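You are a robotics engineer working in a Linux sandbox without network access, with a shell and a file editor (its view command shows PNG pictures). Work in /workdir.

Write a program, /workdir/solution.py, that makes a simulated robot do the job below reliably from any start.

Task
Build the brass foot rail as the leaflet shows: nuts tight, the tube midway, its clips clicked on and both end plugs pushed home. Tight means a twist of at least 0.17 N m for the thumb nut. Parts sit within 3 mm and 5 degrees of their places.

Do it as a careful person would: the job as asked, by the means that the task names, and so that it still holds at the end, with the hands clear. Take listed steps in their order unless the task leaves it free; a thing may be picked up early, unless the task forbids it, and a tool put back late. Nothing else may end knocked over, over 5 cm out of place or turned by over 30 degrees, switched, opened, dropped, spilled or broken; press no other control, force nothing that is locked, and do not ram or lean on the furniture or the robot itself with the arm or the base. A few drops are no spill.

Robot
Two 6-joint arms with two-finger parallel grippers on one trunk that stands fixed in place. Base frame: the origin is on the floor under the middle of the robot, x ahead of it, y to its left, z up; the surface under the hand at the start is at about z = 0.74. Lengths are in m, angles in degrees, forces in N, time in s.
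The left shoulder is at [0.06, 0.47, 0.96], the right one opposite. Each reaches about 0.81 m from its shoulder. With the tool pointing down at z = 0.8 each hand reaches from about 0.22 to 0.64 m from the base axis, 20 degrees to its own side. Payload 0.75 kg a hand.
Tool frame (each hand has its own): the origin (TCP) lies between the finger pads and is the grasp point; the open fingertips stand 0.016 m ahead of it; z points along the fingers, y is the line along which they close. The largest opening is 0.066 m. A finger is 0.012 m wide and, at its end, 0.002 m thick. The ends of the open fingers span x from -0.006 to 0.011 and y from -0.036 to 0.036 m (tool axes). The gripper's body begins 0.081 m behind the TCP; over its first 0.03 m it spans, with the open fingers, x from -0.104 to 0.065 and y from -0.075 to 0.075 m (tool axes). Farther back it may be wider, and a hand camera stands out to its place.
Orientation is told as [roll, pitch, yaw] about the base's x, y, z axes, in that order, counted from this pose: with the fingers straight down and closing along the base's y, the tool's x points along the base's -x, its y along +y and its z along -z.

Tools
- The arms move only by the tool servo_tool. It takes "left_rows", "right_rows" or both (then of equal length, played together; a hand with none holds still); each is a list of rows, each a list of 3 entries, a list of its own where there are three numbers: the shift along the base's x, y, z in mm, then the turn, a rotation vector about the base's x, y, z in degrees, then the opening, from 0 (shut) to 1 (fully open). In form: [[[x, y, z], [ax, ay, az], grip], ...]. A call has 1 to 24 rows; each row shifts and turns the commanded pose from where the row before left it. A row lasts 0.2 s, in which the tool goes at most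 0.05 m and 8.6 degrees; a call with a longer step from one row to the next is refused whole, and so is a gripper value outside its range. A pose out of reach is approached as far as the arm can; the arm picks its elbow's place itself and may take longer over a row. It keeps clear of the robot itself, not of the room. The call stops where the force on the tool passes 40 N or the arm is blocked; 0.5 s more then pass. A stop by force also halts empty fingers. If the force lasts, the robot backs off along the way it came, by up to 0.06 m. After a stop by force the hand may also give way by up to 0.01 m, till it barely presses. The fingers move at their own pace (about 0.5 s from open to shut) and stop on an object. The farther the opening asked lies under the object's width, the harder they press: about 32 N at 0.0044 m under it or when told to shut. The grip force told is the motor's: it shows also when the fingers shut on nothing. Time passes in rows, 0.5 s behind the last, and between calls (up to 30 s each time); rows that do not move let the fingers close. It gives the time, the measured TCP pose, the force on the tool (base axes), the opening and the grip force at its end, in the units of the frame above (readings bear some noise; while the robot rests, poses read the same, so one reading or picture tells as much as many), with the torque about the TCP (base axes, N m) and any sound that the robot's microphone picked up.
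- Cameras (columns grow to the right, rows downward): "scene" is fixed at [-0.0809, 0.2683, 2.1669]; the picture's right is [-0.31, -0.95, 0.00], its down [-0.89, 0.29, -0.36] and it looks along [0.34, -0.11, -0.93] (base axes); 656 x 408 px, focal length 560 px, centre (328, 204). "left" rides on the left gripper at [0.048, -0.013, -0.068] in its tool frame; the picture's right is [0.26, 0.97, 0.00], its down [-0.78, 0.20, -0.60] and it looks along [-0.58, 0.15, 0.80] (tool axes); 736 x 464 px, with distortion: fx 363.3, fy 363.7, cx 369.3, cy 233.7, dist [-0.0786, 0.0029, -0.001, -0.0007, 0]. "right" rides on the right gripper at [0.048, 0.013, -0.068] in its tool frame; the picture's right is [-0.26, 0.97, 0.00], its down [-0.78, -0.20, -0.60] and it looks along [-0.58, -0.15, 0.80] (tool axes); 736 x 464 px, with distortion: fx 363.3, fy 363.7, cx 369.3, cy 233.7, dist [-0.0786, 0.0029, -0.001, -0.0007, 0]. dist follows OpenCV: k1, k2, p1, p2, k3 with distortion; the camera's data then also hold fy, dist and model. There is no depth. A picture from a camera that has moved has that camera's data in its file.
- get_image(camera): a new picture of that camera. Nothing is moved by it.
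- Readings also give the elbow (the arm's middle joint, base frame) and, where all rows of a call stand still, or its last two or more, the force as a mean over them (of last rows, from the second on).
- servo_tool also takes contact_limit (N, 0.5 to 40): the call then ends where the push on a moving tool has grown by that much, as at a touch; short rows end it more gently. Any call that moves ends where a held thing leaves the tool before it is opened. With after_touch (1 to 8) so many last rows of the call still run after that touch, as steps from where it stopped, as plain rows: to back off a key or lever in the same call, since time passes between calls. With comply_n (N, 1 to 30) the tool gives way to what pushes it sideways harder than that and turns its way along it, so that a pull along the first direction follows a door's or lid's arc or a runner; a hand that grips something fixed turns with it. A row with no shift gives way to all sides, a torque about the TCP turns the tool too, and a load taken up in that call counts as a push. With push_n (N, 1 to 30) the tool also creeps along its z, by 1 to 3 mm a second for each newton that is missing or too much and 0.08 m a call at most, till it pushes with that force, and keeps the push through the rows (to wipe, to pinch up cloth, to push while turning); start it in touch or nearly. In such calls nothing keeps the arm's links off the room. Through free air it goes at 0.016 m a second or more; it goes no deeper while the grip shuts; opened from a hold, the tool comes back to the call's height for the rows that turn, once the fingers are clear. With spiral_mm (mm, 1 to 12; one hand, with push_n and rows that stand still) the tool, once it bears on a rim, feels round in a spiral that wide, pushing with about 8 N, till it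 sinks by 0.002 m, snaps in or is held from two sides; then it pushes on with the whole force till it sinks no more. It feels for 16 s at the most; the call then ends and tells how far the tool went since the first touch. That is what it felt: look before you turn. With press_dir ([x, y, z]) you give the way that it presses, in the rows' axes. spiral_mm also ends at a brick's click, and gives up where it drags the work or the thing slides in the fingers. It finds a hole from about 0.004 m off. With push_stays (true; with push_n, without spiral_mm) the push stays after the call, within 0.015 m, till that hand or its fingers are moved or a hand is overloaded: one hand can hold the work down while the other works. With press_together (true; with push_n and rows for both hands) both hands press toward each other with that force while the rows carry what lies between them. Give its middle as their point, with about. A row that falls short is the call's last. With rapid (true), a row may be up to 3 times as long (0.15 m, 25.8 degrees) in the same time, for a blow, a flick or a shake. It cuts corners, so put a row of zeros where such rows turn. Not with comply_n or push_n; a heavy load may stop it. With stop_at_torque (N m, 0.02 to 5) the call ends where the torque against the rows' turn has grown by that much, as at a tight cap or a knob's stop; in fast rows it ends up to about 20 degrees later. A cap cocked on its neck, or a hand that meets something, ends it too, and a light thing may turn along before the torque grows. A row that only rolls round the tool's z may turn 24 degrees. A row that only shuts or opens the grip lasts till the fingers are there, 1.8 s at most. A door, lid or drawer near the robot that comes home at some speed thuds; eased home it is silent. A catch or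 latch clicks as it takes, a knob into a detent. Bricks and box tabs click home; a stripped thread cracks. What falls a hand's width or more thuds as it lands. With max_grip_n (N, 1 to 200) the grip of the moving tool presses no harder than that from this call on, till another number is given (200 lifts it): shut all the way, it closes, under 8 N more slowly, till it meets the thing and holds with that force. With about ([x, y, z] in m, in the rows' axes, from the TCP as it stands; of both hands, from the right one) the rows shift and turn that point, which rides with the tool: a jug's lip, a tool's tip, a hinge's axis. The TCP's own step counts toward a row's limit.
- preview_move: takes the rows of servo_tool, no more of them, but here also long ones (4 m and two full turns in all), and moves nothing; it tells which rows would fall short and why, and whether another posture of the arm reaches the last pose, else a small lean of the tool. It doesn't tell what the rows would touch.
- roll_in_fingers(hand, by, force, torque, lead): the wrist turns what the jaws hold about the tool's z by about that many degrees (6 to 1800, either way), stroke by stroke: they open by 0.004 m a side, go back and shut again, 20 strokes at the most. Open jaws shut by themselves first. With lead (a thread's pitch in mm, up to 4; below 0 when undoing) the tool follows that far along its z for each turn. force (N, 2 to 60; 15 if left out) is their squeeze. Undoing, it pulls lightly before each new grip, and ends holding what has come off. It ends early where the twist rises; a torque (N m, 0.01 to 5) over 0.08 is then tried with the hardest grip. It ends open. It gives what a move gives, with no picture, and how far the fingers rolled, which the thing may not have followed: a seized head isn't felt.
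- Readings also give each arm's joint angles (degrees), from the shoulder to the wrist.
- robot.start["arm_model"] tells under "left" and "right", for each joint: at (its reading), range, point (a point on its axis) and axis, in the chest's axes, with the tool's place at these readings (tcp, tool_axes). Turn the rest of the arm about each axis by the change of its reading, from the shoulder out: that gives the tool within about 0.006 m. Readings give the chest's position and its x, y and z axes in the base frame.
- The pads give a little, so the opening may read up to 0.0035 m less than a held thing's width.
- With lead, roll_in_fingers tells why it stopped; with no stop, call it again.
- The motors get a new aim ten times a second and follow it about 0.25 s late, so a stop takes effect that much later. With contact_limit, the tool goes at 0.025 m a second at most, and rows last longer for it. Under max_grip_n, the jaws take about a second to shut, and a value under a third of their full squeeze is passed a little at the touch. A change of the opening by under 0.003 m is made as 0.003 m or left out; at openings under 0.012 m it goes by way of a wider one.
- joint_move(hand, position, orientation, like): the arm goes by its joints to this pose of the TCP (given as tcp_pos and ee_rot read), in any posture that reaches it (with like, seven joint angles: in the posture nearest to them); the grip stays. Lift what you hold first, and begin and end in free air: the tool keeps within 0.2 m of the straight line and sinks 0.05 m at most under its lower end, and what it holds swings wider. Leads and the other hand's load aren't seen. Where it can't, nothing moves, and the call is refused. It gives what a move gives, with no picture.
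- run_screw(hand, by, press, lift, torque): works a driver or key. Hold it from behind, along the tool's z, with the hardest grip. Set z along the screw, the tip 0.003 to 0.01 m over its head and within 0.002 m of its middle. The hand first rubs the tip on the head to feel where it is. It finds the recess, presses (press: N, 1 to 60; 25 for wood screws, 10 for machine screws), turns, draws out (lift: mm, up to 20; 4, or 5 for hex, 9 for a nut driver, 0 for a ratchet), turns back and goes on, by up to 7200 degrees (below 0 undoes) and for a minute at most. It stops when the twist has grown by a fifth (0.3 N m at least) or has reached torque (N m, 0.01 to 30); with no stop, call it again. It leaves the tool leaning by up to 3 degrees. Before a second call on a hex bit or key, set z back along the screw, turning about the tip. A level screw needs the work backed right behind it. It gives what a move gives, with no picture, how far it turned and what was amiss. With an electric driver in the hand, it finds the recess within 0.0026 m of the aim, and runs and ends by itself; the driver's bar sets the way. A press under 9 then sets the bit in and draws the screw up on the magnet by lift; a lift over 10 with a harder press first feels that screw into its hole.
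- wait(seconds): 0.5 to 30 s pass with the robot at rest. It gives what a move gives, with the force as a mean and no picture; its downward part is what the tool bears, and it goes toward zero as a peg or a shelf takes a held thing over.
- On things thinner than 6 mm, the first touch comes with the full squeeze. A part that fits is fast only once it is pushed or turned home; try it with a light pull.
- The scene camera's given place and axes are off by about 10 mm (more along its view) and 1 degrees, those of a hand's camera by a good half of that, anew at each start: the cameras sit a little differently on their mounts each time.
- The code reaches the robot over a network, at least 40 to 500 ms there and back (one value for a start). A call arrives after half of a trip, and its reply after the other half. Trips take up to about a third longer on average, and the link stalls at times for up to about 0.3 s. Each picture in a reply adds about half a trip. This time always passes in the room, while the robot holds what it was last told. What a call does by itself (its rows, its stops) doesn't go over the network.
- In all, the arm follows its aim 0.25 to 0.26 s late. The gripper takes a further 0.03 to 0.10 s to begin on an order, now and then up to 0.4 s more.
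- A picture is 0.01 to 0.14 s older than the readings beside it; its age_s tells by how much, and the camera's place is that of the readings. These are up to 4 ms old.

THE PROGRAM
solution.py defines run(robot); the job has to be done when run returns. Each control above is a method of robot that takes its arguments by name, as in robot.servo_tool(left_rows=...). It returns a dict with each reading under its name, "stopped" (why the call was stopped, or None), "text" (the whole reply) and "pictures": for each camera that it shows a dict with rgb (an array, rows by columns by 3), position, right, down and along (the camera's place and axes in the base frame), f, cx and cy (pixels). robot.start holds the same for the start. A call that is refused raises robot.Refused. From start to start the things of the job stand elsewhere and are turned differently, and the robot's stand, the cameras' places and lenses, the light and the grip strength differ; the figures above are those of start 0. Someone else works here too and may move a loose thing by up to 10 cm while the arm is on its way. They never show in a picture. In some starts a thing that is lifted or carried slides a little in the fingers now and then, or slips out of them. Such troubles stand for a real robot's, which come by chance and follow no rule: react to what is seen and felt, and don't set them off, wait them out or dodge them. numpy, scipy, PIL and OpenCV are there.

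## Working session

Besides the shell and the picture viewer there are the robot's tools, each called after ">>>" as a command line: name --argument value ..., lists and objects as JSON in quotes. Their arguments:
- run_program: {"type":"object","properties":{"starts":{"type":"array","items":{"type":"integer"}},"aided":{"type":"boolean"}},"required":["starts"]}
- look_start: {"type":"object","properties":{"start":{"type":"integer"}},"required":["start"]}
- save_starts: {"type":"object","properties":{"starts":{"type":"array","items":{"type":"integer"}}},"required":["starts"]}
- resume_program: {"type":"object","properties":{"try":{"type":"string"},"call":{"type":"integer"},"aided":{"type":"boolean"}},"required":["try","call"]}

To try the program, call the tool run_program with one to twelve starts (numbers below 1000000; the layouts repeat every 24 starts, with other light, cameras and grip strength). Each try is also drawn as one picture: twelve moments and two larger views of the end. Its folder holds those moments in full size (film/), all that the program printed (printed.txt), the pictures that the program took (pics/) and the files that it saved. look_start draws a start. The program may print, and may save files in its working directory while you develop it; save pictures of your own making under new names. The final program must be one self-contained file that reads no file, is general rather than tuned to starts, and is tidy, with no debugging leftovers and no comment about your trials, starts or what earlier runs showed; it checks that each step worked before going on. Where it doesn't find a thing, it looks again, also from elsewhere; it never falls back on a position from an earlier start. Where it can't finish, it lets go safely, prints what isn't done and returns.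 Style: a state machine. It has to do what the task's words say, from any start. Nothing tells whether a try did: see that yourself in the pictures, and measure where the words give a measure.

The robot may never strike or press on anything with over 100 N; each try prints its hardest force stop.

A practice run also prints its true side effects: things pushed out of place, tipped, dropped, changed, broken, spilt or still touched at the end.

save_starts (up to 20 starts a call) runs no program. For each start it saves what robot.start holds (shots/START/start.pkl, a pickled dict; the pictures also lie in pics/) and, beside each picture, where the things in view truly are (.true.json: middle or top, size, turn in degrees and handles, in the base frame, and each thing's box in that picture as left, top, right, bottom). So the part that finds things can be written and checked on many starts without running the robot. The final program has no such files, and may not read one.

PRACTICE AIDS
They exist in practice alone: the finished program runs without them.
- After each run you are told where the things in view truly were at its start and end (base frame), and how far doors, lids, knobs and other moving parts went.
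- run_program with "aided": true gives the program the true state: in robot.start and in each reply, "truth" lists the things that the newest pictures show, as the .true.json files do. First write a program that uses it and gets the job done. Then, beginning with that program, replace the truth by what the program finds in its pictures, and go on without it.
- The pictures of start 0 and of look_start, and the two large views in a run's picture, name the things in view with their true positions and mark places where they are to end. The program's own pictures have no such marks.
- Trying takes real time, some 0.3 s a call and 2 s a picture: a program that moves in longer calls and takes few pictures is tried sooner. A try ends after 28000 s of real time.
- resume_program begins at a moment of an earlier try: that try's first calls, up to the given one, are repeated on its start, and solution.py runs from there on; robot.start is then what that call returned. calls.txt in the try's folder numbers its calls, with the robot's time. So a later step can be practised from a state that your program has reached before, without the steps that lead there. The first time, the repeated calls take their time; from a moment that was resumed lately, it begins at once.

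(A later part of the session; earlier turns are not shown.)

```bash
cd /workdir; cat src/40_kin.py src/45_arm.py src/47_room.py src/50_rig.py
```

```text
# ---------------------------------------------------------------- the arms' geometry

class Linkage:
    """Waist, shoulder, elbow, forearm roll, wrist pitch, tool roll; all zero points the arm up."""

    LOW = np.array([-170, -85, 20, -150, -100, -168]) * DEG
    HIGH = np.array([170, 79.5, 155, 150, 123, 168]) * DEG

    def __init__(self, description, chest):
        points = np.array(description["point"]) + chest
        self.shoulder = points[1]
        self.upper, self.fore = norm(points[3] - points[1]), norm(points[5] - points[3])
        self.hand = norm(np.array(description["tcp"]) + chest - points[5])

    def chain(self, q):
        """The tool's pose, and each joint's axis and a point on it."""
        R, p, axes, points = np.eye(3), self.shoulder, [], []
        for angle, axis, length in zip(q, (EZ, EY, EY, EZ, EY, EZ), (0, self.upper, self.fore, 0, self.hand, 0)):
            axes.append(R @ axis)
            points.append(p)
            R = R @ turn(axis * angle)
            p = p + R[:, 2] * length
        return pose(p, R), np.array(axes), np.array(points)

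    def forward(self, q):
        return self.chain(q)[0]

    def jacobian(self, q):
        T, axes, points = self.chain(q)
        return np.c_[np.cross(axes, T[:3, 3] - points), axes].T

    def stretch(self, T):
        """How far the wrist is from the shoulder."""
        return norm(T[:3, 3] - T[:3, 2] * self.hand - self.shoulder)

    def inverse(self, T):
        wrist = T[:3, 3] - T[:3, 2] * self.hand - self.shoulder
        a, b = self.upper, self.fore
        elbow = np.arccos(np.clip((wrist @ wrist - a * a - b * b) / (2 * a * b), -1, 1))
        shoulder = np.arctan2(np.hypot(*wrist[:2]), wrist[2]) - np.arctan2(b * np.sin(elbow), a + b * np.cos(elbow))
        waist = np.arctan2(wrist[1], wrist[0])
        R = (turn(EZ * waist) @ turn(EY * (shoulder + elbow))).T @ T[:3, :3]
        return np.array([waist, shoulder, elbow, np.arctan2(R[1, 2], R[0, 2]),
                         np.arccos(np.clip(R[2, 2], -1, 1)), np.arctan2(R[2, 1], -R[2, 0])])

    def weight_moments(self, q):
        """For each joint, the lever by which the hand's weight turns it."""
        T, axes, points = self.chain(q)
        lever = T[:3, 3] - 0.11 * T[:3, 2] - points
        return axes[:, 1] * lever[:, 0] - axes[:, 0] * lever[:, 1]


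class Arm(Frame):
    """One arm: its readings, its command, and the estimate of where its tool truly is.

    The state holds a small free error of the tool's pose, the six joints' zero errors,
    the shift and lean of the arm's foot, and the flex of shoulder and elbow.
    """

    FREE = np.repeat([0.4 * MM, 0.08 * DEG], 3)
    SPREAD = np.r_[FREE, np.array([1.2, 0.7, 0.7, 3, 3, 4]) * DEG, np.array([7, 5, 3]) * MM, np.full(4, 0.45 * DEG)]
    FRICTION = np.array([0.22, 0.8, 0.42, 0.17, 0.15, 0.3]) * DEG
    STIFFNESS = np.array([43.0, 265, 227, 10.4, 37, 10.4])
    OPENING = 0.066

    def __init__(self, model, name, start):
        super().__init__(model, len(self.SPREAD))
        model.P[self.index, self.index] = self.SPREAD ** 2
        self.name, self.side = name, 1 if name == "left" else -1
        self.linkage = Linkage(start["arm_model"][name], np.array([0, 0, start["chest position"][2]]))
        read = self.pose_in(start)
        self.q = self.command = self.linkage.inverse(read)
        self.trim, self.grip, self.adrift, self.held = np.zeros(6), 1.0, True, None
        self.mount = inv(read) @ camera_pose(start["pictures"][name])
        self.camera = Frame(model)
        self.camera.put(self.mount, [3.5, 3.5, 3.5, 0.4, 0.4, 0.4], self)
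        self.fingers = [Frame(model, 0, SHAPES[kind]) for kind in ("finger+", "finger-")]
        self.take(start)

    def pose_in(self, reply):
        R = Rotation.from_euler("xyz", reply[self.name + "_ee_rot"], degrees=True).as_matrix()
        return pose(reply[self.name + "_tcp_pos"], R @ TOOL_DOWN)

    def take(self, reply):
        self.width = reply[self.name + "_gripper_width"]
        self.force = np.array(reply[self.name + "_wrist_force"])
        self.torque = np.array(reply[self.name + "_wrist_torque"])
        for finger, side in zip(self.fingers, (1, -1)):
            finger.parent, finger.base = self, pose(EY * side * self.width / 2)
        self.stands_at(self.pose_in(reply))

    def stands_at(self, read):
        """Takes a new reading; the farther the arm went, the less its free error is known."""
        q = self.linkage.inverse(read)
        keep = 0.9 * np.exp(-norm((q - self.q) * [1, 1, 1, 1, 1, 0.4]) / 0.5)
        model, i = self.model, self.index[:6]
        model.x[i] *= keep
        model.P[i] *= keep
        model.P[:, i] *= keep
        model.P[i, i] += (1 - keep ** 2) * self.FREE ** 2
        self.q, self.known = q, (None, None)
        J = self.linkage.jacobian(q + model.x[self.index[6:12]])
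        lean = [np.r_[np.cross(e, read[:3, 3] - self.linkage.shoulder), e] for e in (EX, EY)]
        self.basis = np.c_[np.eye(6), J, np.eye(6, 3), np.transpose(lean), J[:, 1:3] * self.flex(q)]

    def flex(self, q):
        return (self.linkage.weight_moments(q)[1:3] - [0.47, 0.28]) / 0.4

    def true_at(self, q):
        x = self.model.x[self.index]
        T = self.linkage.forward(q + x[6:12] + np.r_[0, self.flex(q) * x[17:], 0, 0, 0])
        foot = pose(self.linkage.shoulder + x[12:15], turn(np.r_[x[15:17], 0])) @ pose(-self.linkage.shoulder)
        return moved(foot @ T, x[:6])

    @property
    def local(self):
        state = self.model.x[self.index].tobytes()
        if state != self.known[0]:
            self.known = state, self.true_at(self.q)
        return self.known[1]

    def joints_for(self, T):
        """The joint readings at which the tool truly has pose T."""
        x = self.model.x[self.index]
        foot = pose(self.linkage.shoulder + x[12:15], turn(np.r_[x[15:17], 0])) @ pose(-self.linkage.shoulder)
        q = self.linkage.inverse(inv(foot) @ moved(T, -x[:6]))
        return q - x[6:12] - np.r_[0, self.flex(q) * x[17:], 0, 0, 0]

    def command_for(self, q, way=0, push=None):
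        """The command that brings the soft joints to q, arriving the given way, and pushes with a force."""
        moments = self.linkage.weight_moments(q)
        sag = (moments * [0, 2.0, 0, 7, 7, 0] + [0, 0, 0.8, 0, -0.15, 0]) * DEG
        command = q - sag - self.trim + self.FRICTION * way
        if push is not None:
            command = command + self.linkage.jacobian(q)[:3].T @ push / self.STIFFNESS
        return command

    def way_to(self, q, since=None):
        return np.clip((q - (self.q if since is None else since)) / (0.08 * DEG), -1, 1)


def camera_pose(data):
    return pose(data["position"], Rotation.from_matrix(np.c_[data["right"], data["down"], data["along"]]).as_matrix())


def between(A, B, share):
    return moved(A, gap(A, B) * share)


# ---------------------------------------------------------------- room for the hands

def box_skin(x, y, z, spacing=12):
    grid = np.stack(np.meshgrid(*[np.linspace(a, b, int((b - a) / spacing) + 2) for a, b in (x, y, z)]), -1)
    inner = np.zeros(grid.shape[:3], bool)
    inner[1:-1, 1:-1, 1:-1] = True
    return grid[~inner] * MM


def finger_skin(side):
    """Points on a finger, as it lies when the hand is shut."""
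    z, low, high, inner, outer = np.array([[15.2, -1.5, 9.5, -0.3, 1.5], [-18.8, -12.4, 16, 2.7, 15.7],
                                           [-45, -25, 30, 4, 22], [-81, -25, 32, 4, 26]]).T
    points = []
    for level in np.r_[15.2:-20:-3.5, -24:-81:-8]:
        a, b, c, d = (np.interp(-level, -z, edge) for edge in (low, high, inner, outer))
        points += [(x, side * y, level) for x in np.linspace(a, b, 5) for y in (c, d)]
        points += [(x, side * (c + d) / 2, level) for x in (a, b)]
    return np.array(points) * MM


FINGER_SKIN = np.r_[finger_skin(1), finger_skin(-1)]
FINGER_SIDE = np.repeat([EY, -EY], len(FINGER_SKIN) // 2, 0)
BODY_SKIN = np.r_[box_skin((-30, 30), (-73, 73), (-105, -83)), box_skin((-32, 32), (-32, 32), (-225, -105), 20),
                  box_skin((-102, -32), (-25, 25), (-150, -106)), box_skin((30, 62), (-24, 24), (-92, -68))]
BODY_MARGIN = 7 * MM


class Room:
    """The table and the bodies on it, at their present estimates."""

    def __init__(self, bodies):
        self.bodies = [(body.shape, inv(body.T)) for body in bodies]

    def gap_to(self, points, table=True):
        """The least distance of some points from anything; distances over 3 cm are not told apart."""
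        least = min(0.03, points[:, 2].min() - TABLE_Z) if table else 0.03
        middle = points.mean(0)
        size = np.sqrt(((points - middle) ** 2).sum(1).max())
        for shape, back in self.bodies:
            if norm(carry(back, middle) - shape.middle) < size + shape.radius + least:
                local = carry(back, points)
                near = ((local > shape.low - 0.03) & (local < shape.high + 0.03)).all(1)
                if near.any():
                    least = min(least, shape.distance(local[near]).min())
        return least

    def finger_gap(self, T, width, table=True):
        return self.gap_to(carry(T, FINGER_SKIN + FINGER_SIDE * width / 2), table)

    def body_gap(self, T):
        return self.gap_to(carry(T, BODY_SKIN)) - BODY_MARGIN

    def arm_gap(self, arm, q, load):
        """The least gap of forearm, hand, open fingers and load at joint readings q."""
        T = arm.true_at(q)
        elbow, wrist = arm.linkage.chain(q)[2][2:4]
        least = min(self.body_gap(T), self.finger_gap(T, arm.width),
                    self.gap_to(np.linspace(elbow, wrist, 12) - EZ * 0.03) - 0.015)
        return least if load is None else min(least, self.gap_to(carry(T, load)))


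def strain(arm, T):
    """How awkward a pose is for an arm: about 0 to 3, or infinite if it is out of reach."""
    linkage = arm.linkage
    if linkage.stretch(T) > 0.615:
        return np.inf
    q = arm.joints_for(T)
    spare = np.minimum(q - linkage.LOW, linkage.HIGH - q) / DEG
    if spare.min() < 0 or q[4] < 12 * DEG:
        return np.inf
    return float((np.maximum(1 - spare / [20, 10, 25, 25, 12, 25], 0) ** 2).sum()
                 + max(1 - (q[4] / DEG - 12) / 20, 0) ** 2 + 0.3 * (q[3] / 2) ** 2 + 0.1 * (q[5] / 2) ** 2)


# ---------------------------------------------------------------- moving and looking

class Trouble(Exception):
    """A step did not go as it should."""


class Part(Frame):
    def __init__(self, model, kind):
        super().__init__(model, 6, SHAPES[kind])
        self.kind, self.fitted = kind, False


class Rig:
    """The robot together with the estimate of its hands and of everything on the table."""

    def __init__(self, robot):
        self.robot, self.model = robot, Model()
        self.arms = [Arm(self.model, name, robot.start) for name in HANDS]
        self.left, self.right = self.arms
        self.scene_camera = Frame(self.model)
        self.scene_camera.put(camera_pose(robot.start["pictures"]["scene"]), [8, 8, 10, 0.7, 0.7, 0.7])
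        self.parts, self.obstacles, self.reply = [], [], robot.start

    def other(self, arm):
        return self.right if arm is self.left else self.left

    def room(self, *without):
        held = [arm.held for arm in self.arms]
        return Room([b for b in self.parts + self.obstacles if b not in without and b not in held])

    def take(self, reply):
        for arm in self.arms:
            arm.take(reply)
        self.reply = reply
        return reply

    def play(self, courses, speed=1.0, **options):
        """Sends each arm through its (joint command, grip) stations; gives the reason of a stop, if any."""
        rows = {arm: [] for arm in courses}
        for stations in zip(*courses.values()):
            goals = dict(zip(courses, stations))
            count = 1
            while True:
                steps = {}
                for arm, (q, _) in goals.items():
                    poses = [arm.linkage.forward(p) for p in np.linspace(arm.command, q, count + 1)]
                    steps[arm] = np.array([gap(a, b) for a, b in zip(poses, poses[1:])])
                all_steps = np.vstack(list(steps.values()))
                excess = max(np.linalg.norm(all_steps[:, :3], axis=1).max() / (0.045 * speed),
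                             np.linalg.norm(all_steps[:, 3:], axis=1).max() / (8.4 * DEG * min(1, 2 * speed)))
                if excess <= 1:
                    break
                count = max(count + 1, int(count * excess))
            for arm, (q, grip) in goals.items():
                rows[arm] += [[(s[:3] / MM).tolist(), (s[3:] / DEG).tolist(), float(grip)] for s in steps[arm]]
                arm.command, arm.grip = q, grip
        for first in range(0, len(next(iter(rows.values()))), 24):
            part = {arm.name + "_rows": rows[arm][first:first + 24] for arm in rows}
            stopped = self.take(self.robot.servo_tool(**part, **options))["stopped"]
            if stopped:
                for arm in courses:
                    self.lose_command(arm)
                return stopped
        return None

    def lose_command(self, arm):
        arm.trim = np.zeros(6)
        arm.command, arm.adrift = arm.command_for(arm.q), True

    def anchor(self, arm):
        """Sets the arm's command anew, in free air, so that it is known exactly."""
        command = arm.command_for(arm.q)
        T = arm.linkage.forward(command)
        angles = Rotation.from_matrix(T[:3, :3] @ TOOL_DOWN).as_euler("xyz", degrees=True)
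        try:
            self.take(self.robot.joint_move(hand=arm.name, position=T[:3, 3].tolist(), orientation=angles.tolist(),
                                            like=self.reply[arm.name + "_joint angles"]))
            arm.command, arm.adrift = command, False
        except self.robot.Refused:
            pass

    def line(self, arm, poses, grip=None, push=None, rest=0):
        """The stations that take the tool along straight lines through true poses."""
        grip = arm.grip if grip is None else grip
        stations, T, q = [], arm.T, arm.q
        for goal in poses:
            step = gap(T, goal)
            count = 1 + int(max(norm(step[:3]) / 0.03, norm(step[3:]) / (8 * DEG)))
            for i in range(count):
                q, before = arm.joints_for(moved(T, step * (i + 1) / count)), q
                stations.append((arm.command_for(q, arm.way_to(q, before), push), grip))
            T = goal
        return stations + stations[-1:] * rest

    def glide(self, arm, *poses, grip=None, push=None, rest=0, speed=0.5):
        return self.play({arm: self.line(arm, poses, grip, push, rest)}, speed)

    def set_grip(self, arm, width, **options):
        self.play({arm: [(arm.command, min(1.0, width / arm.OPENING))] * 2}, **options)

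    def settle(self, goals, slack=(0.7, 0.7, 1.5), point=(0, 0, 0), tries=6):
        """Corrects the commands till a point on each tool is truly where its goal pose puts it."""
        for _ in range(tries):
            courses, wishes = {}, {}
            for arm, T in goals.items():
                miss = np.abs(carry(T, point) - carry(arm.T, point))
                if (miss < np.array(slack) * MM).all() and norm(gap(arm.T, T)[3:]) < 0.7 * DEG:
                    continue
                q = arm.joints_for(T)
                needed = np.abs(q - arm.q) > np.array([0.04, 0.08, 0.07, 0.12, 0.12, 0.2]) * DEG
                command = np.where(needed, arm.command_for(q, np.sign(q - arm.q)), arm.command)
                detour = command - np.eye(6)[1] * np.sign(command[1] - arm.command_for(q)[1]) * 0.6 * DEG
                courses[arm] = [(detour, arm.grip), (command, arm.grip), (command, arm.grip)]
                wishes[arm] = q, needed
            if not courses:
                return True
            if self.play(courses):
                return False
            for arm, (q, needed) in wishes.items():
                arm.trim += needed * np.clip(arm.q - q, -DEG, DEG) * [0.6, 0.6, 0.6, 0.4, 0.4, 0.5]
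        return False

    def raised(self, arm, q, rise):
        """Joints of a pose that much higher, drawn in toward the shoulder where the reach needs it."""
        T = shifted(arm.true_at(q), EZ * rise)
        inward = unit((arm.linkage.shoulder - T[:3, 3]) * [1, 1, 0])
        while rise and arm.linkage.stretch(T) > 0.585:
            T = shifted(T, inward * 0.01)
        return arm.joints_for(T)

    def route(self, arm, goal, margin=0.012):
        """Joint waypoints that keep hand and load clear of everything on the way to a goal."""
        room = self.room()
        load = None if arm.held is None else carry(inv(arm.T) @ arm.held.T, arm.held.shape.hull)
        ends = [room.arm_gap(arm, q, load) for q in (arm.q, goal)]
        options = []
        for rise in (0, 0.03, 0.06, 0.1, 0.14, 0.19):
            way = [arm.q, self.raised(arm, arm.q, rise), self.raised(arm, goal, rise), goal]
            limits = [min(margin, ends[0] - MM), margin, min(margin, ends[1] - MM)]
            if rise == 0:
                limits[1] = min(limits)
            spare = min(room.arm_gap(arm, q, load) - limit for a, b, limit in zip(way, way[1:], limits)
                        for q in np.linspace(a, b, 2 + int(np.abs(b - a) @ [30, 30, 20, 12, 12, 6])))
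            if spare >= 0:
                return way[1:]
            options.append((spare, rise, way[1:]))
        return max(options, key=lambda option: option[:2])[2]

    def travel(self, goals, grip=None, rest=2):
        """Takes the arms through free air to true poses."""
        courses = {}
        for arm, T in goals.items():
            way = self.route(arm, arm.joints_for(T))
            before = [q for q in [arm.q] + way if norm(q - way[-1]) > 1e-3] or way
            commands = [arm.command_for(q) for q in way[:2] if norm(q - way[-1]) > 1e-3 and norm(q - arm.q) > 1e-3]
            last = arm.command_for(way[-1], 0.7 * arm.way_to(way[-1], before[-1]))
            courses[arm] = [(q, arm.grip if grip is None else grip) for q in commands + [last] * (1 + rest)]
        longest = max(map(len, courses.values()))
        courses = {arm: course + course[-1:] * (longest - len(course)) for arm, course in courses.items()}
        stopped = self.play(courses, 0.7 if any(arm.held for arm in goals) else 1.0)
        for arm in goals:
            if arm.adrift and not stopped:
                self.anchor(arm)
        return stopped

    def picture(self, arm=None):
        """A new picture of a hand's camera, or of the scene camera."""
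        name = "scene" if arm is None else arm.name
        data = self.robot.get_image(camera=name)["pictures"][name]
        if arm is not None:
            arm.stands_at(between(arm.linkage.forward(arm.q), camera_pose(data) @ inv(arm.mount), 0.6))
        picture = Picture(data, self.scene_camera if arm is None else arm.camera)
        grid = np.stack(np.meshgrid(np.arange(4, picture.width, 12), np.arange(4, picture.height, 12)), -1).reshape(-1, 2)
        T = picture.camera.T
        seen = cast(self.in_sight(arm), T[:3, 3], picture.rays(grid) @ T[:3, :3].T)[1]
        picture.sort_colours(grid[seen == TABLE])
        return picture

    def in_sight(self, arm):
        return self.parts + ([] if arm is None else arm.fingers)

    def measure(self, picture, bodies):
        """Refines the estimate by the bodies' edges in a picture; gives the share found of each."""
        return self.model.fit([(picture, body) for body in bodies], self.in_sight(picture.camera.parent))
```

```bash
cd /workdir; cat src/55_plan.py src/60_carry.py dev/aided.py dev/e1.py dev/rec.py dev/build.py dev/lib.py
```

```text
# ---------------------------------------------------------------- choosing grasps

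PAD = np.array([4.0, 0, 9]) * MM


class Hold:
    """A way to hold a part: the pads' place on it, the line of closing, and the tool's lean about that line."""

    def __init__(self, point, closing, width, lean, cost=0.0):
        R = np.c_[np.cross(closing, -EZ), closing, -EZ] @ turn(EY * lean * DEG)
        self.tool = pose(np.array(point) * MM - R @ PAD, R)
        self.point, self.lean, self.width = np.array(point) * MM, lean, width * MM
        self.opening = min(self.width + 0.018, Arm.OPENING)
        self.cost = cost + (lean / 45) ** 2 if abs(lean) < 60 else cost + 2


def holds_for(kind, upright=True):
    leans = (0, 12, -12, 24, -24, 33, -33, 40, -40, 46, -46, -51) if upright else range(-180, 180, 15)
    places = {"block": [((x, 0, 10), EY, 50, abs(x) / 40) for x in (0, 20, -20, 40, -40)],
              "bracket": [((0, 0, 30.5), EX, 23.6, 0)],
              "clip": [((0, 0, 14), EY, 56, 0)],
              "plug": [((0, 0, 31), EY, 38, 0)],
              "nut": [((0, 0, 8.5), EY, 21.6, 0)]}[kind]
    return [Hold(point, closing, width, lean, cost) for point, closing, width, cost in places for lean in leans]


def likenesses(kind):
    """The turns that leave a part looking as it was."""
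    return [pose(R=turn(EZ * a * DEG)) for a in range(0, 360, 15 if kind in ("plug", "nut") else 180)]


def backed(T, distance):
    return shifted(T, -T[:3, 2] * distance)


def crowding(room, poses, width):
    """A cost for the hand's nearness to things at these poses; infinite if it would touch."""
    fingers = min(room.finger_gap(T, width, table=False) for T in poses)
    body = min(room.body_gap(T) for T in poses)
    if fingers < 2 * MM or body < 0:
        return np.inf
    return 2 * max(1 - fingers / 0.008, 0) + max(1 - body / 0.012, 0)


def best_reach(arm, room, kind, T_part, hold, opening=None, rise=0.05):
    """The cheapest tool pose, and its cost, by which an arm holds a part that has this pose."""
    options = []
    for like in likenesses(kind):
        T = T_part @ like @ hold.tool
        cost = strain(arm, T)
        if cost < np.inf and carry(T, FINGER_SKIN[:12])[:, 2].min() > TABLE_Z - MM:
            options.append((cost + 0.3 * (strain(arm, shifted(T, EZ * rise)) + strain(arm, backed(T, 0.055))), T))
    best = np.inf, None
    for cost, T in sorted(options, key=lambda option: option[0]):
        if cost >= best[0]:
            break
        sweep = [T, backed(T, 0.012), backed(T, 0.025), backed(T, 0.05), shifted(T, EZ * 0.02)]
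        cost += crowding(room, sweep[:1], opening or hold.opening)
        if cost < best[0]:
            cost += crowding(room, sweep[1:], opening or hold.opening) / 2
            best = min(best, (cost, T), key=lambda option: option[0])
    return best


class Leg:
    """One carry: the arm, its hold, the tool's pose at the grasp, and where the part is put down, if not fitted."""

    def __init__(self, cost, arm, hold, grasp, rest=None):
        self.cost, self.arm, self.hold, self.grasp, self.rest = cost, arm, hold, grasp, rest


def plan_leg(rig, part, finish):
    """The next carry of a part toward its place; finish(arm, hold) is the cost of fitting it so held."""
    room, kind = rig.room(part), part.kind
    upright = part.T[2, 2] > 0.9
    grasps, endings = [], []
    for arm in rig.arms:
        for hold in holds_for(kind, upright):
            cost, T = best_reach(arm, room, kind, part.T, hold)
            if cost < np.inf:
                grasps.append(Leg(cost + hold.cost, arm, hold, T))
    direct = [Leg(leg.cost + finish(leg.arm, leg.hold), leg.arm, leg.hold, leg.grasp) for leg in grasps]
    best = min(direct, key=lambda leg: leg.cost, default=None)
    if best is None or best.cost < 5:
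        return best
    for arm in rig.arms:
        endings += [Leg(finish(arm, hold) + hold.cost, arm, hold, None) for hold in holds_for(kind)]
    grasps = sorted(grasps, key=lambda leg: leg.cost)[:8]
    endings = sorted((leg for leg in endings if leg.cost < np.inf), key=lambda leg: leg.cost)[:8]
    found = 0
    for rest in resting_places(rig, part, room, grasps[0].arm, endings[0].arm) if endings else ():
        least = [min(itertools.chain([(np.inf, None)], (
            (leg.cost + best_reach(leg.arm, room, kind, rest, leg.hold)[0], leg) for leg in legs)),
            key=lambda option: option[0]) for legs in (grasps, endings)]
        cost, leg = 3 + least[0][0] + least[1][0], least[0][1]
        if cost < best.cost:
            best = Leg(cost, leg.arm, leg.hold, leg.grasp, rest)
        found += cost < np.inf
        if found >= 12:
            break
    return best if best.cost < np.inf else None


def resting_places(rig, part, room, giver, taker):
    """Free poses on the table or the board's middle, those first that both arms reach best."""
    spots = [np.array([x, y, TABLE_Z]) for x in np.arange(0.25, 0.66, 0.025) for y in np.arange(-0.45, 0.46, 0.03)]
    spots += [carry(rig.board.T, (0, y, 0.02)) for y in (-0.02, 0.02)]

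    def awkwardness(spot):
        far = [norm((spot - arm.linkage.shoulder)[:2]) for arm in (giver, taker)]
        return sum(((d - 0.45) / 0.15) ** 2 for d in far) + 0.2 * norm(spot - part.p)

    hull = part.shape.hull * [1, 1, 0]
    for spot in sorted(spots, key=awkwardness)[:160]:
        for yaw in (0,) if part.kind in ("plug", "nut") else range(0, 180, 30):
            rest = flat_pose(*spot, yaw * DEG)
            points = carry(rest, hull)
            if points[:, 0].min() > 0.225 and room.gap_to(points + EZ * 0.012, table=False) > 0.0115:
                yield rest


# ---------------------------------------------------------------- picking up and putting down

def flattened(T, z):
    """The pose, lying level on a surface, that is nearest to T."""
    level = turn(np.cross(T[:3, 2], EZ)) @ T[:3, :3]
    return flat_pose(T[0, 3], T[1, 3], z, yaw_of(pose(R=level)))


def park_pose(arm):
    return pose((0.26, arm.side * 0.44, 1.04), turn(EZ * arm.side * 20 * DEG) @ TOOL_DOWN)


def make_way(rig, arm):
    """Takes an arm to its own side of the table."""
    if norm(arm.p - park_pose(arm)[:3, 3]) > 0.03:
        rig.travel({arm: park_pose(arm)}, rest=0)


def grasp(rig, part, leg):
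    arm, hold = leg.arm, leg.hold
    make_way(rig, rig.other(arm))
    relation = inv(part.T) @ leg.grasp
    rig.travel({arm: backed(leg.grasp, 0.055)}, grip=1.0)
    part.loosen([1, 1, 0, 0, 0, 0 if part.kind in ("plug", "nut") else 1])
    found = rig.measure(rig.picture(arm), [part])[0]
    log('grasp', part.kind, arm.name, 'lean', hold.lean, hold.point / MM, 'found', found, 'shift', gap(leg.grasp, part.T @ relation) / U)
    T = part.T @ relation
    rig.glide(arm, backed(T, 0.022), grip=hold.opening / arm.OPENING)
    rig.settle({arm: backed(T, 0.022)}, (1.5, 1.5, 2.5), tries=3)
    rig.glide(arm, shifted(T, EZ * MM), rest=1)
    rig.settle({arm: shifted(T, EZ * 0.5 * MM)}, (1, 1, 1), tries=4)
    log('  at', gap(T, arm.T) / U)
    rig.set_grip(arm, 0)
    log('  width', arm.width, gap(T, arm.T) / U)
    if abs(arm.width + 0.0015 - hold.width) > 0.005:
        rig.set_grip(arm, hold.opening)
        rig.glide(arm, backed(arm.T, 0.05))
        raise Trouble("the grasp missed")
    local = inv(relation)
    local[[0, 2], 3] = (inv(arm.T) @ part.T)[[0, 2], 3]
    part.put(local, [1.2, 0.5, 1.2, 1.5, 2.5, 1.0], arm)
    arm.held, arm.hold = part, hold
    rig.glide(arm, shifted(arm.T, EZ * 0.05), rest=2)


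def check_hold(rig, arm, others=()):
    """Measures how the part sits in the fingers."""
    part = arm.held
    part.loosen([1.5, 0.2, 1.5, 0.7, 3, 0.7])
    before = part.local
    found = rig.measure(rig.picture(arm), [part, *others])
    log('  hold', np.round(found, 2), gap(before, part.local) / U, 'width', arm.width)
    return found[0]


def tool_for(arm, T_part):
    """The tool's pose that gives the held part this pose."""
    return T_part @ inv(arm.held.local)


def nearest_likeness(arm, T_part, like_tool):
    """Of the equal poses of the held part, that for which the tool is turned most as in like_tool."""
    return min((T_part @ like for like in likenesses(arm.held.kind)),
               key=lambda T: norm(gap(tool_for(arm, T), like_tool)[3:]))


def release(rig, arm, T_part, spread, parent=None, width=None):
    part = arm.held
    rig.set_grip(arm, width or arm.hold.opening)
    arm.held = None
    part.put(T_part if parent is None else inv(parent.T) @ T_part, spread, parent)


def put_down(rig, arm, rest):
    part = arm.held
    planned = best_reach(arm, rig.room(), part.kind, rest, arm.hold)[1]
    rest = nearest_likeness(arm, rest, planned)
    above = shifted(tool_for(arm, rest), EZ * 0.03)
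    rig.travel({arm: above})
    check_hold(rig, arm)
    T = tool_for(arm, rest)
    rig.settle({arm: shifted(T, EZ * 0.012)}, (2, 2, 2), tries=2)
    rig.glide(arm, T, push=-1.5 * EZ, rest=1, speed=0.15)
    log('put down', gap(rest, part.T) / U, arm.force)
    release(rig, arm, flattened(part.T, rest[2, 3]), [2, 2, 0.2, 0.1, 0.1, 2])
    rig.glide(arm, backed(arm.T, 0.06), rest=2)
    log('  seen', rig.measure(rig.picture(arm), [part]), gap(rest, part.T) / U)


def fetch(rig, part, finish):
    """Carries the part till an arm holds it in a way that serves for fitting it."""
    for _ in range(4):
        t0 = time.process_time()
        leg = plan_leg(rig, part, finish)
        if leg is None:
            raise Trouble(f"no way to take the {part.kind}")
        log('plan', part.kind, leg.arm.name, round(leg.cost, 2), None if leg.rest is None else (leg.rest[:3, 3] * 1e3, yaw_of(leg.rest) / DEG), 'time', round(time.process_time() - t0, 1))
        grasp(rig, part, leg)
        if leg.rest is None:
            return leg.arm
        put_down(rig, leg.arm, leg.rest)
    raise Trouble(f"the {part.kind} could not be handed over")

import time
U = np.repeat([MM, DEG], 3)
KIND={'oak block':'block','rail bracket':'bracket','brass tube':'tube','end plug':'plug','thumb nut':'nut','saddle clip':'clip'}
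def truepose(t):
    k=KIND[t['name']]
    return flat_pose(t['centre'][0],t['centre'][1],t['foot_top_z'][0],t['yaw']*DEG+(np.pi/2 if k=='tube' else 0))
def save_state(rig,name):
    import pickle
    r=rig.robot; rig.robot=None; rep=rig.reply; rig.reply={k:v for k,v in rep.items() if k!='pictures'}
    if hasattr(rig.model,'outlines'): del rig.model.outlines
    def enc(o):
        if isinstance(o,Frame): return ('F',[id(f) for f in frames].index(id(o)))
        if isinstance(o,Shape): return ('S',[k for k,s in SHAPES.items() if s is o][0]) if any(s is o for s in SHAPES.values()) else ('O','Shape',enc(o.__dict__))
        if isinstance(o,Model): return ('M',)
        if isinstance(o,(list,tuple)): return ('L',type(o).__name__,[enc(i) for i in o])
        if isinstance(o,dict): return ('D',[(enc(k),enc(v)) for k,v in o.items()])
        if type(o).__name__ in ('Hold','Linkage'): return ('O',type(o).__name__,enc(o.__dict__))
        return ('V',o)
    frames=[rig.scene_camera]+rig.parts+rig.obstacles+[f for a in rig.arms for f in [a,a.camera]+a.fingers]
    pickle.dump(dict(x=rig.model.x,P=rig.model.P,frames=[(type(f).__name__,enc(f.__dict__)) for f in frames],rig=enc(rig.__dict__),call=r.n),open(f'state_{name}.pkl','wb'))
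    rig.robot=r; log('SAVED',name,'call',r.n)
def load_state(robot,blob):
    import pickle,base64,zlib
    d=pickle.loads(zlib.decompress(base64.b85decode(blob))); M=Model(); M.x,M.P=d['x'],d['P']
    frames=[object.__new__(globals()[n]) for n,_ in d['frames']]
    def dec(e):
        if e[0]=='F': return frames[e[1]]
        if e[0]=='S': return SHAPES[e[1]]
        if e[0]=='M': return M
        if e[0]=='L': return {'list':list,'tuple':tuple}[e[1]](dec(i) for i in e[2])
        if e[0]=='D': return {dec(k):dec(v) for k,v in e[1]}
        if e[0]=='O':
            o=object.__new__(globals()[e[1]]); o.__dict__.update(dec(e[2])); return o
        return e[1]
    for f,(_,e) in zip(frames,d['frames']): f.__dict__.update(dec(e))
    rig=object.__new__(Rig); rig.__dict__.update(dec(d['rig'])); rig.robot=robot; robot.n=d['call']
    return rig
def calibrate_fingers(rig,arm):
    for w in (.066,.04,.02):
        if w<.066: rig.set_grip(arm,w)
        f=rig.measure(rig.picture(arm),arm.fingers)
    log('mount',arm.name,np.round(f,2),rig.model.x[arm.camera.index]/U)
    rig.set_grip(arm,.066)
def aided_start(robot):
    rig=Rig(robot)
    for a in rig.arms: rig.anchor(a)
    rig.travel({a:pose((.3,a.side*.42,1.0),turn(EY*15*DEG)@TOOL_DOWN) for a in rig.arms})
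    TR={tuple(t['centre']):t for t in robot.start['truth']}
    for a in rig.arms:
        calibrate_fingers(rig,a); TR.update({tuple(t['centre']):t for t in robot.truth})
    rig.picture(); TR.update({tuple(t['centre']):t for t in robot.truth})
    for t in TR.values():
        if t['name'] in KIND:
            p=Part(rig.model,KIND[t['name']]); p.put(truepose(t),[.4,.4,.1,.05,.05,0 if p.kind in('nut','plug') else .4]); rig.parts.append(p)
    tube=[p for p in rig.parts if p.kind=='tube'][0]; tube.loosen([0,3,0,0,0,0])
    rig.board=b=Part(rig.model,'board'); b.put(flat_pose(tube.p[0]+.18,tube.p[1],TABLE_Z,np.pi/2),[3,6,.1,.02,.02,.3]); rig.parts.append(b)
    for a in rig.arms:
        for yaw,lean,dy in ((0,10,.16),(-70*a.side,20,.12),(60*a.side,-10,.2)):
            R=turn(EZ*yaw*DEG)@TOOL_DOWN@turn(EY*lean*DEG); ray=R@unit(a.mount[:3,:3]@[0,-.25,1]); T=pose(b.p+[0,a.side*dy,.02]-ray*.27-R@a.mount[:3,3],R)
            while a.linkage.stretch(T)>.58: T=shifted(T,unit(a.linkage.shoulder-T[:3,3])*.01)
            rig.travel({a:T}); pic=rig.picture(a); f=rig.measure(pic,[b])
            log('cal',a.name,np.round(f,2),rig.model.x[a.index[6:15]]/np.r_[[DEG]*6,[MM]*3],b.p*1e3)
        make_way(rig,a)
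    return rig
def near(rig,kind,x,y): return min((p for p in rig.parts if p.kind==kind),key=lambda p:np.hypot(p.p[0]-x,p.p[1]-y))
def truth_of(rig,kind):
    return [(t['centre'],t['yaw'],t.get('tilt'),t['foot_top_z']) for t in rig.robot.truth if KIND.get(t['name'])==kind]
def on_studs(rig,part,side,z):
    goal=lambda: rig.board.T@pose((side*.135,0,z))
    room=rig.room(part)
    finish=lambda arm,hold: best_reach(arm,room,part.kind,goal(),hold,hold.width+.012)[0]+hold.cost
    arm=fetch(rig,part,finish)
    planned=best_reach(arm,room,part.kind,goal(),arm.hold,arm.hold.width+.012)[1]
    like=inv(goal())@nearest_likeness(arm,goal(),planned)
    at=lambda h: tool_for(arm,rig.board.T@pose((side*.135,0,h))@like)
    rig.travel({arm:at(.085)}); check_hold(rig,arm,[rig.board])
    rig.glide(arm,at(.066),rest=2); check_hold(rig,arm,[rig.board])
    ok=rig.settle({arm:at(.063)},(.5,.5,1.5),point=part.local[:3,3]); log('settled',ok,gap(goal()@like,part.T)/U,arm.force)
    for h in (.054,.045,z,z):
        rig.glide(arm,at(h),push=-EZ*(2 if h>z else 4),speed=.15,rest=1); log('down',h,gap(goal()@like,part.T)/U,arm.force)
    check_hold(rig,arm,[rig.board]); log(truth_of(rig,part.kind))
    release(rig,arm,goal()@like,[.5,.5,.3,.1,.1,.3],rig.board,arm.hold.width+.012)
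    rig.glide(arm,backed(arm.T,.06),rest=2); log('seen',rig.measure(rig.picture(arm),[part,rig.board]),gap(goal()@like,part.T)/U,truth_of(rig,part.kind))
def run(robot):
    rig=aided_start(robot); save_state(rig,'a')
    blocks=sorted([p for p in rig.parts if p.kind=='block'],key=lambda p:p.p[1])
    on_studs(rig,blocks[0],-1,.02); save_state(rig,'b')
    on_studs(rig,blocks[1],1,.02); save_state(rig,'c')
    br=sorted([p for p in rig.parts if p.kind=='bracket'],key=lambda p:-p.p[0])
    on_studs(rig,br[0],-1,.038); save_state(rig,'d')
    on_studs(rig,br[1],1,.038); save_state(rig,'e')


# ---- dev recorder
import pickle as _pk, time as _time, traceback as _tb
_logf = open('log.txt', 'w')
def log(*a):
    with np.printoptions(suppress=True, linewidth=220, precision=2):
        _logf.write(' '.join(str(x) for x in a) + '\n'); _logf.flush()
print = log
class Rec:
    def __init__(s, robot):
        s._r = robot; s.start = robot.start; s.Refused = robot.Refused; s._f = open('rec.pkl', 'wb'); s.n = 0; s.truth = None
        s._put('start', {}, robot.start)
    def _put(s, n, a, r):
        r = dict(r); s.truth = r.get('truth', s.truth)
        if 'pictures' in r: r['pictures'] = {c: {k: v for k, v in p.items() if k != 'rgb'} for c, p in r['pictures'].items()}
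        _pk.dump((n, a, r), s._f); s._f.flush()
    def __getattr__(s, n):
        def f(**a):
            s.n += 1
            try: r = getattr(s._r, n)(**a)
            except s.Refused as e:
                log('REFUSED', n, e); s._put(n, a, {'refused': str(e)}); raise
            s._put(n, a, r); return r
        return f
    def note(s, **a): _pk.dump(('note', a, {}), s._f)
_run = run
def run(robot):
    try: _run(Rec(robot))
    except Exception:
        log(_tb.format_exc()); raise
# build.py final | build.py [state=runs/.../state_x.pkl] exp.py ...
import sys,glob,zlib,base64
parts=[open(f).read() for f in sorted(glob.glob('/workdir/src/*.py'))]
if sys.argv[1:]!=['final']:
    parts.append(open('/workdir/dev/aided.py').read())
    for a in sys.argv[1:]:
        if a.startswith('state='): parts.append('STATE=%r\n'%base64.b85encode(zlib.compress(open(a[6:],'rb').read())))
        else: parts.append(open(a).read())
    parts.append(open('/workdir/dev/rec.py').read())
open('/workdir/solution.py','w').write(''.join(parts))
import glob,pickle,sys,time
for _f in sorted(glob.glob('/workdir/src/*.py')): exec(compile(open(_f).read(),_f,'exec'))
np.set_printoptions(suppress=True,linewidth=200,precision=2)
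def campose(d): return pose(d['position'],Rotation.from_matrix(np.c_[d['right'],d['down'],d['along']]).as_matrix())
def draw(pic,outlines,sc=2,crop=None,rot=True):
    im=cv2.resize(pic.rgb[:,:,::-1].astype(np.uint8),None,fx=sc,fy=sc,interpolation=cv2.INTER_CUBIC)
    P=[]
    for o in outlines:
        if o.picture is not pic: continue
        px=o.now(); P.append(px)
        tr=getattr(o,'trust',o.weight)/o.weight
        for p,t in zip(px,tr):
            c=(0,255,0) if t>.5 else (0,0,255)
            cv2.circle(im,tuple(np.round(((p+.5)*sc-.5)*16).astype(int)),int(16*(.6 if sc<3 else 1)),c,-1,cv2.LINE_AA,4)
    if crop and P:
        P=np.vstack(P); c=((P.min(0)+P.max(0))/2*sc).astype(int)
        x=int(np.clip(c[0]-crop[0]//2,0,im.shape[1]-crop[0])); y=int(np.clip(c[1]-crop[1]//2,0,im.shape[0]-crop[1]))
        im=im[y:y+crop[1],x:x+crop[0]]
    return cv2.rotate(im,cv2.ROTATE_180) if rot else im
def grid(ims,cols,f='/workdir/v/a.png'):
    ims=list(ims)
    while len(ims)%cols: ims.append(np.zeros_like(ims[0]))
    cv2.imwrite(f,np.vstack([np.hstack(ims[i:i+cols]) for i in range(0,len(ims),cols)]))
def colours(pic):
    g=np.stack(np.meshgrid(np.arange(4,pic.width,12),np.arange(4,pic.height,12)),-1).reshape(-1,2)
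    T=pic.camera.T; d,s,_=cast([],T[:3,3],pic.rays(g)@T[:3,:3].T); pic.sort_colours(g[s==TABLE])
KIND={'oak block':'block','rail bracket':'bracket','brass tube':'tube','end plug':'plug','thumb nut':'nut','saddle clip':'clip'}
def truepose(t):
    k=KIND[t['name']]
    return flat_pose(t['centre'][0],t['centre'][1],t['foot_top_z'][0],t['yaw']*DEG+(np.pi/2 if k=='tube' else 0))

def toolpose(r,h): return pose(r[h+'_tcp_pos'],Rotation.from_euler('xyz',r[h+'_ee_rot'],degrees=True).as_matrix()@TOOL_DOWN)
def loadrec(d):
    out=[]; f=open(d+'/rec.pkl','rb')
    while True:
        try: out.append(pickle.load(f))
        except (EOFError,pickle.UnpicklingError): return out
def withrgb(d,n,c,p):
    import os
    return {**p,'rgb':cv2.imread(f'{d}/pics/{n:03d}_{c}.png')[:,:,::-1]}
def loadrec(d):
    import os
    out=[]; f=open(d+'/rec.pkl','rb'); files={c:sorted(glob.glob(f'{d}/pics/*_{c}.png'),key=lambda s:int(os.path.basename(s).split('_')[0])) for c in ('left','right','scene')}; k={c:0 for c in files}
    while True:
        try: e=pickle.load(f)
        except (EOFError,pickle.UnpicklingError): return out
        for c,p in e[2].get('pictures',{}).items():
            p['file']=files[c][k[c]] if k[c]<len(files[c]) else None; k[c]+=1
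        out.append(e)
def withrgb(p): return {**p,'rgb':cv2.imread(p['file'])[:,:,::-1]}
```

>>> run_program --starts '[9]' --aided true

```text
start 9: the program crashed; ended at 88 s after 60 calls; force stops 0; side effects: none; picture: runs/011_start9/film.png
truly, at the start (base frame, m): oak block middle [0.392, 0.429, 0.749], turned 0.0 degrees; rail bracket middle [0.635, -0.364, 0.766], turned 103.0 degrees; oak block middle [0.372, 0.273, 0.749], turned -91.0 degrees; rail bracket middle [0.306, -0.294, 0.766], turned 120.0 degrees; brass tube middle [0.28, 0.02, 0.771], turned 180.0 degrees; end plug middle [0.499, -0.29, 0.762], turned -101.0 degrees; end plug middle [0.315, -0.42, 0.762], turned -88.0 degrees; thumb nut middle [0.229, 0.016, 0.746], turned -89.0 degrees; thumb nut middle [0.333, -0.052, 0.746], turned 180.0 degrees; thumb nut middle [0.386, -0.043, 0.746], turned -55.0 degrees; thumb nut middle [0.527, -0.344, 0.746], turned -105.0 degrees; saddle clip middle [0.449, 0.285, 0.757], turned -25.0 degrees; saddle clip middle [0.562, 0.336, 0.757], turned 148.0 degrees; leaflet middle [0.689, 0.015, 0.873], turned -94.0 degrees
truly, at the end (base frame, m): oak block middle [0.392, 0.429, 0.749], turned 0.0 degrees; rail bracket middle [0.635, -0.364, 0.766], turned 103.0 degrees; oak block middle [0.346, 0.053, 0.749], turned -90.0 degrees; rail bracket middle [0.306, -0.294, 0.766], turned 120.0 degrees; brass tube middle [0.28, 0.02, 0.771], turned 180.0 degrees; end plug middle [0.499, -0.29, 0.762], turned -101.0 degrees; end plug middle [0.315, -0.42, 0.762], turned -88.0 degrees; thumb nut middle [0.229, 0.016, 0.746], turned -89.0 degrees; thumb nut middle [0.333, -0.052, 0.746], turned 180.0 degrees; thumb nut middle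 [0.386, -0.043, 0.746], turned -55.0 degrees; thumb nut middle [0.527, -0.344, 0.746], turned -105.0 degrees; saddle clip middle [0.449, 0.285, 0.757], turned -25.0 degrees; saddle clip middle [0.562, 0.336, 0.757], turned 148.0 degrees; leaflet middle [0.689, 0.015, 0.873], turned -94.0 degrees
Traceback (most recent call last):
  File "solution.py", line 1384, in run
    try: _run(Rec(robot))
         ~~~~^^^^^^^^^^^^
  File "solution.py", line 1351, in run
    on_studs(rig,blocks[0],-1,.02); save_state(rig,'b')
    ~~~~~~~~^^^^^^^^^^^^^^^^^^^^^^
  File "solution.py", line 1336, in on_studs
    arm=fetch(rig,part,finish)
  File "solution.py", line 1259, in fetch
    grasp(rig, part, leg)
    ~~~~~^^^^^^^^^^^^^^^^
  File "solution.py", line 1199, in grasp
    raise Trouble("the grasp missed")
<run_path>.Trouble: the grasp missed
```

```bash
cd /workdir; cat runs/011_start9/log.txt | head -50; ls runs/011_start9/pics; tail -20 runs/011_start9/calls.txt | cut -c1-200
```

```text
mount left [0.74 0.3 ] [ 1.9   3.08 -0.14  0.3   0.04 -0.37]
mount right [0.69 0.48] [ 5.48  0.95 -6.31 -0.95  0.37 -0.14]
cal left [0.77] [ 0.3  -0.1   0.06 -1.69 -2.41 -6.83 -6.21  1.42 -0.46] [461.14  17.96 740.  ]
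cal left [0.75] [ 0.46 -0.11 -0.02 -1.71 -2.38 -6.63 -6.96  1.08 -0.25] [461.28  18.44 740.  ]
cal left [0.73] [ 0.55 -0.17  0.14 -1.81 -2.42 -6.5  -6.81  0.93 -0.54] [461.25  18.66 740.  ]
cal right [0.73] [ 0.59  0.12  0.03 -2.76  0.7   1.04  0.84  1.82  0.03] [461.04  17.23 740.  ]
cal right [0.75] [ 0.68  0.11  0.14 -2.73  0.44  1.08  0.87  1.33  0.71] [461.05  17.59 740.  ]
cal right [0.76] [ 0.62  0.02  0.36 -2.27  0.5   1.02  2.27  0.97  0.16] [460.82  17.79 740.  ]
SAVED a call 30
plan block left 7.28 (array([350.,  60., 740.]), 90.0) time 1.1
grasp block left lean 0 [ 0.  0. 10.] found 0.6291849323744264 shift [ 0.06 -0.01  0.    0.   -0.   -0.11]
  at [ 0.51  0.28  0.59 -0.04 -0.04 -0.13]
  width 0.049 [ 0.73 -0.01  1.   -0.13 -0.03 -0.23]
  hold [0.4] [-1.57  0.07  0.17  0.04 -0.02 -0.13] width 0.049
put down [ 0.87  0.03 -0.05  0.13 -0.03 -0.07] [-1.1  1.1  5. ]
  seen [0.33268132146444773] [4.81 0.8  0.01 0.   0.   0.27]
plan block right 2.34 None time 0.4
grasp block right lean -12 [ 0.  0. 10.] found 0.26448641803954825 shift [ 0.25 -0.47 -0.03 -0.01  0.01  0.41]
  at [ 5.1   6.13 17.18  1.98 -0.85 -0.46]
  width 0.0 [-5.09  9.07 16.79  1.48 -0.65  0.48]
Traceback (most recent call last):
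  File "solution.py", line 1384, in run
    try: _run(Rec(robot))
         ~~~~^^^^^^^^^^^^
  File "solution.py", line 1351, in run
    on_studs(rig,blocks[0],-1,.02); save_state(rig,'b')
    ~~~~~~~~^^^^^^^^^^^^^^^^^^^^^^
  File "solution.py", line 1336, in on_studs
    arm=fetch(rig,part,finish)
  File "solution.py", line 1259, in fetch
    grasp(rig, part, leg)
    ~~~~~^^^^^^^^^^^^^^^^
  File "solution.py", line 1199, in grasp
    raise Trouble("the grasp missed")
<run_path>.Trouble: the grasp missed

000_left.json
000_left.png
000_right.json
000_right.png
000_scene.json
000_scene.png
004_left.json
004_left.png
007_left.json
007_left.png
009_left.json
009_left.png
011_right.json
011_right.png
013_right.json
013_right.png
016_right.json
016_right.png
018_scene.json
018_scene.png
020_left.json
020_left.png
023_left.json
023_left.png
025_left.json
025_left.png
029_right.json
029_right.png
032_right.json
032_right.png
034_right.json
034_right.png
038_left.json
038_left.png
047_left.json
047_left.png
055_left.json
055_left.png
059_right.json
059_right.png
41 58.7 s servo_tool
42 60.5 s servo_tool
43 61.7 s servo_tool
44 63.6 s servo_tool
45 63.7 s get_image
46 67.7 s servo_tool
47 72.2 s servo_tool
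48 72.3 s get_image
49 73.5 s servo_tool
50 74.7 s servo_tool
51 76.0 s servo_tool
52 77.2 s servo_tool
53 78.4 s servo_tool
54 79.6 s servo_tool
55 80.9 s servo_tool
56 82.1 s servo_tool
57 83.3 s servo_tool
58 84.7 s servo_tool
59 86.2 s servo_tool
60 87.8 s servo_tool
```

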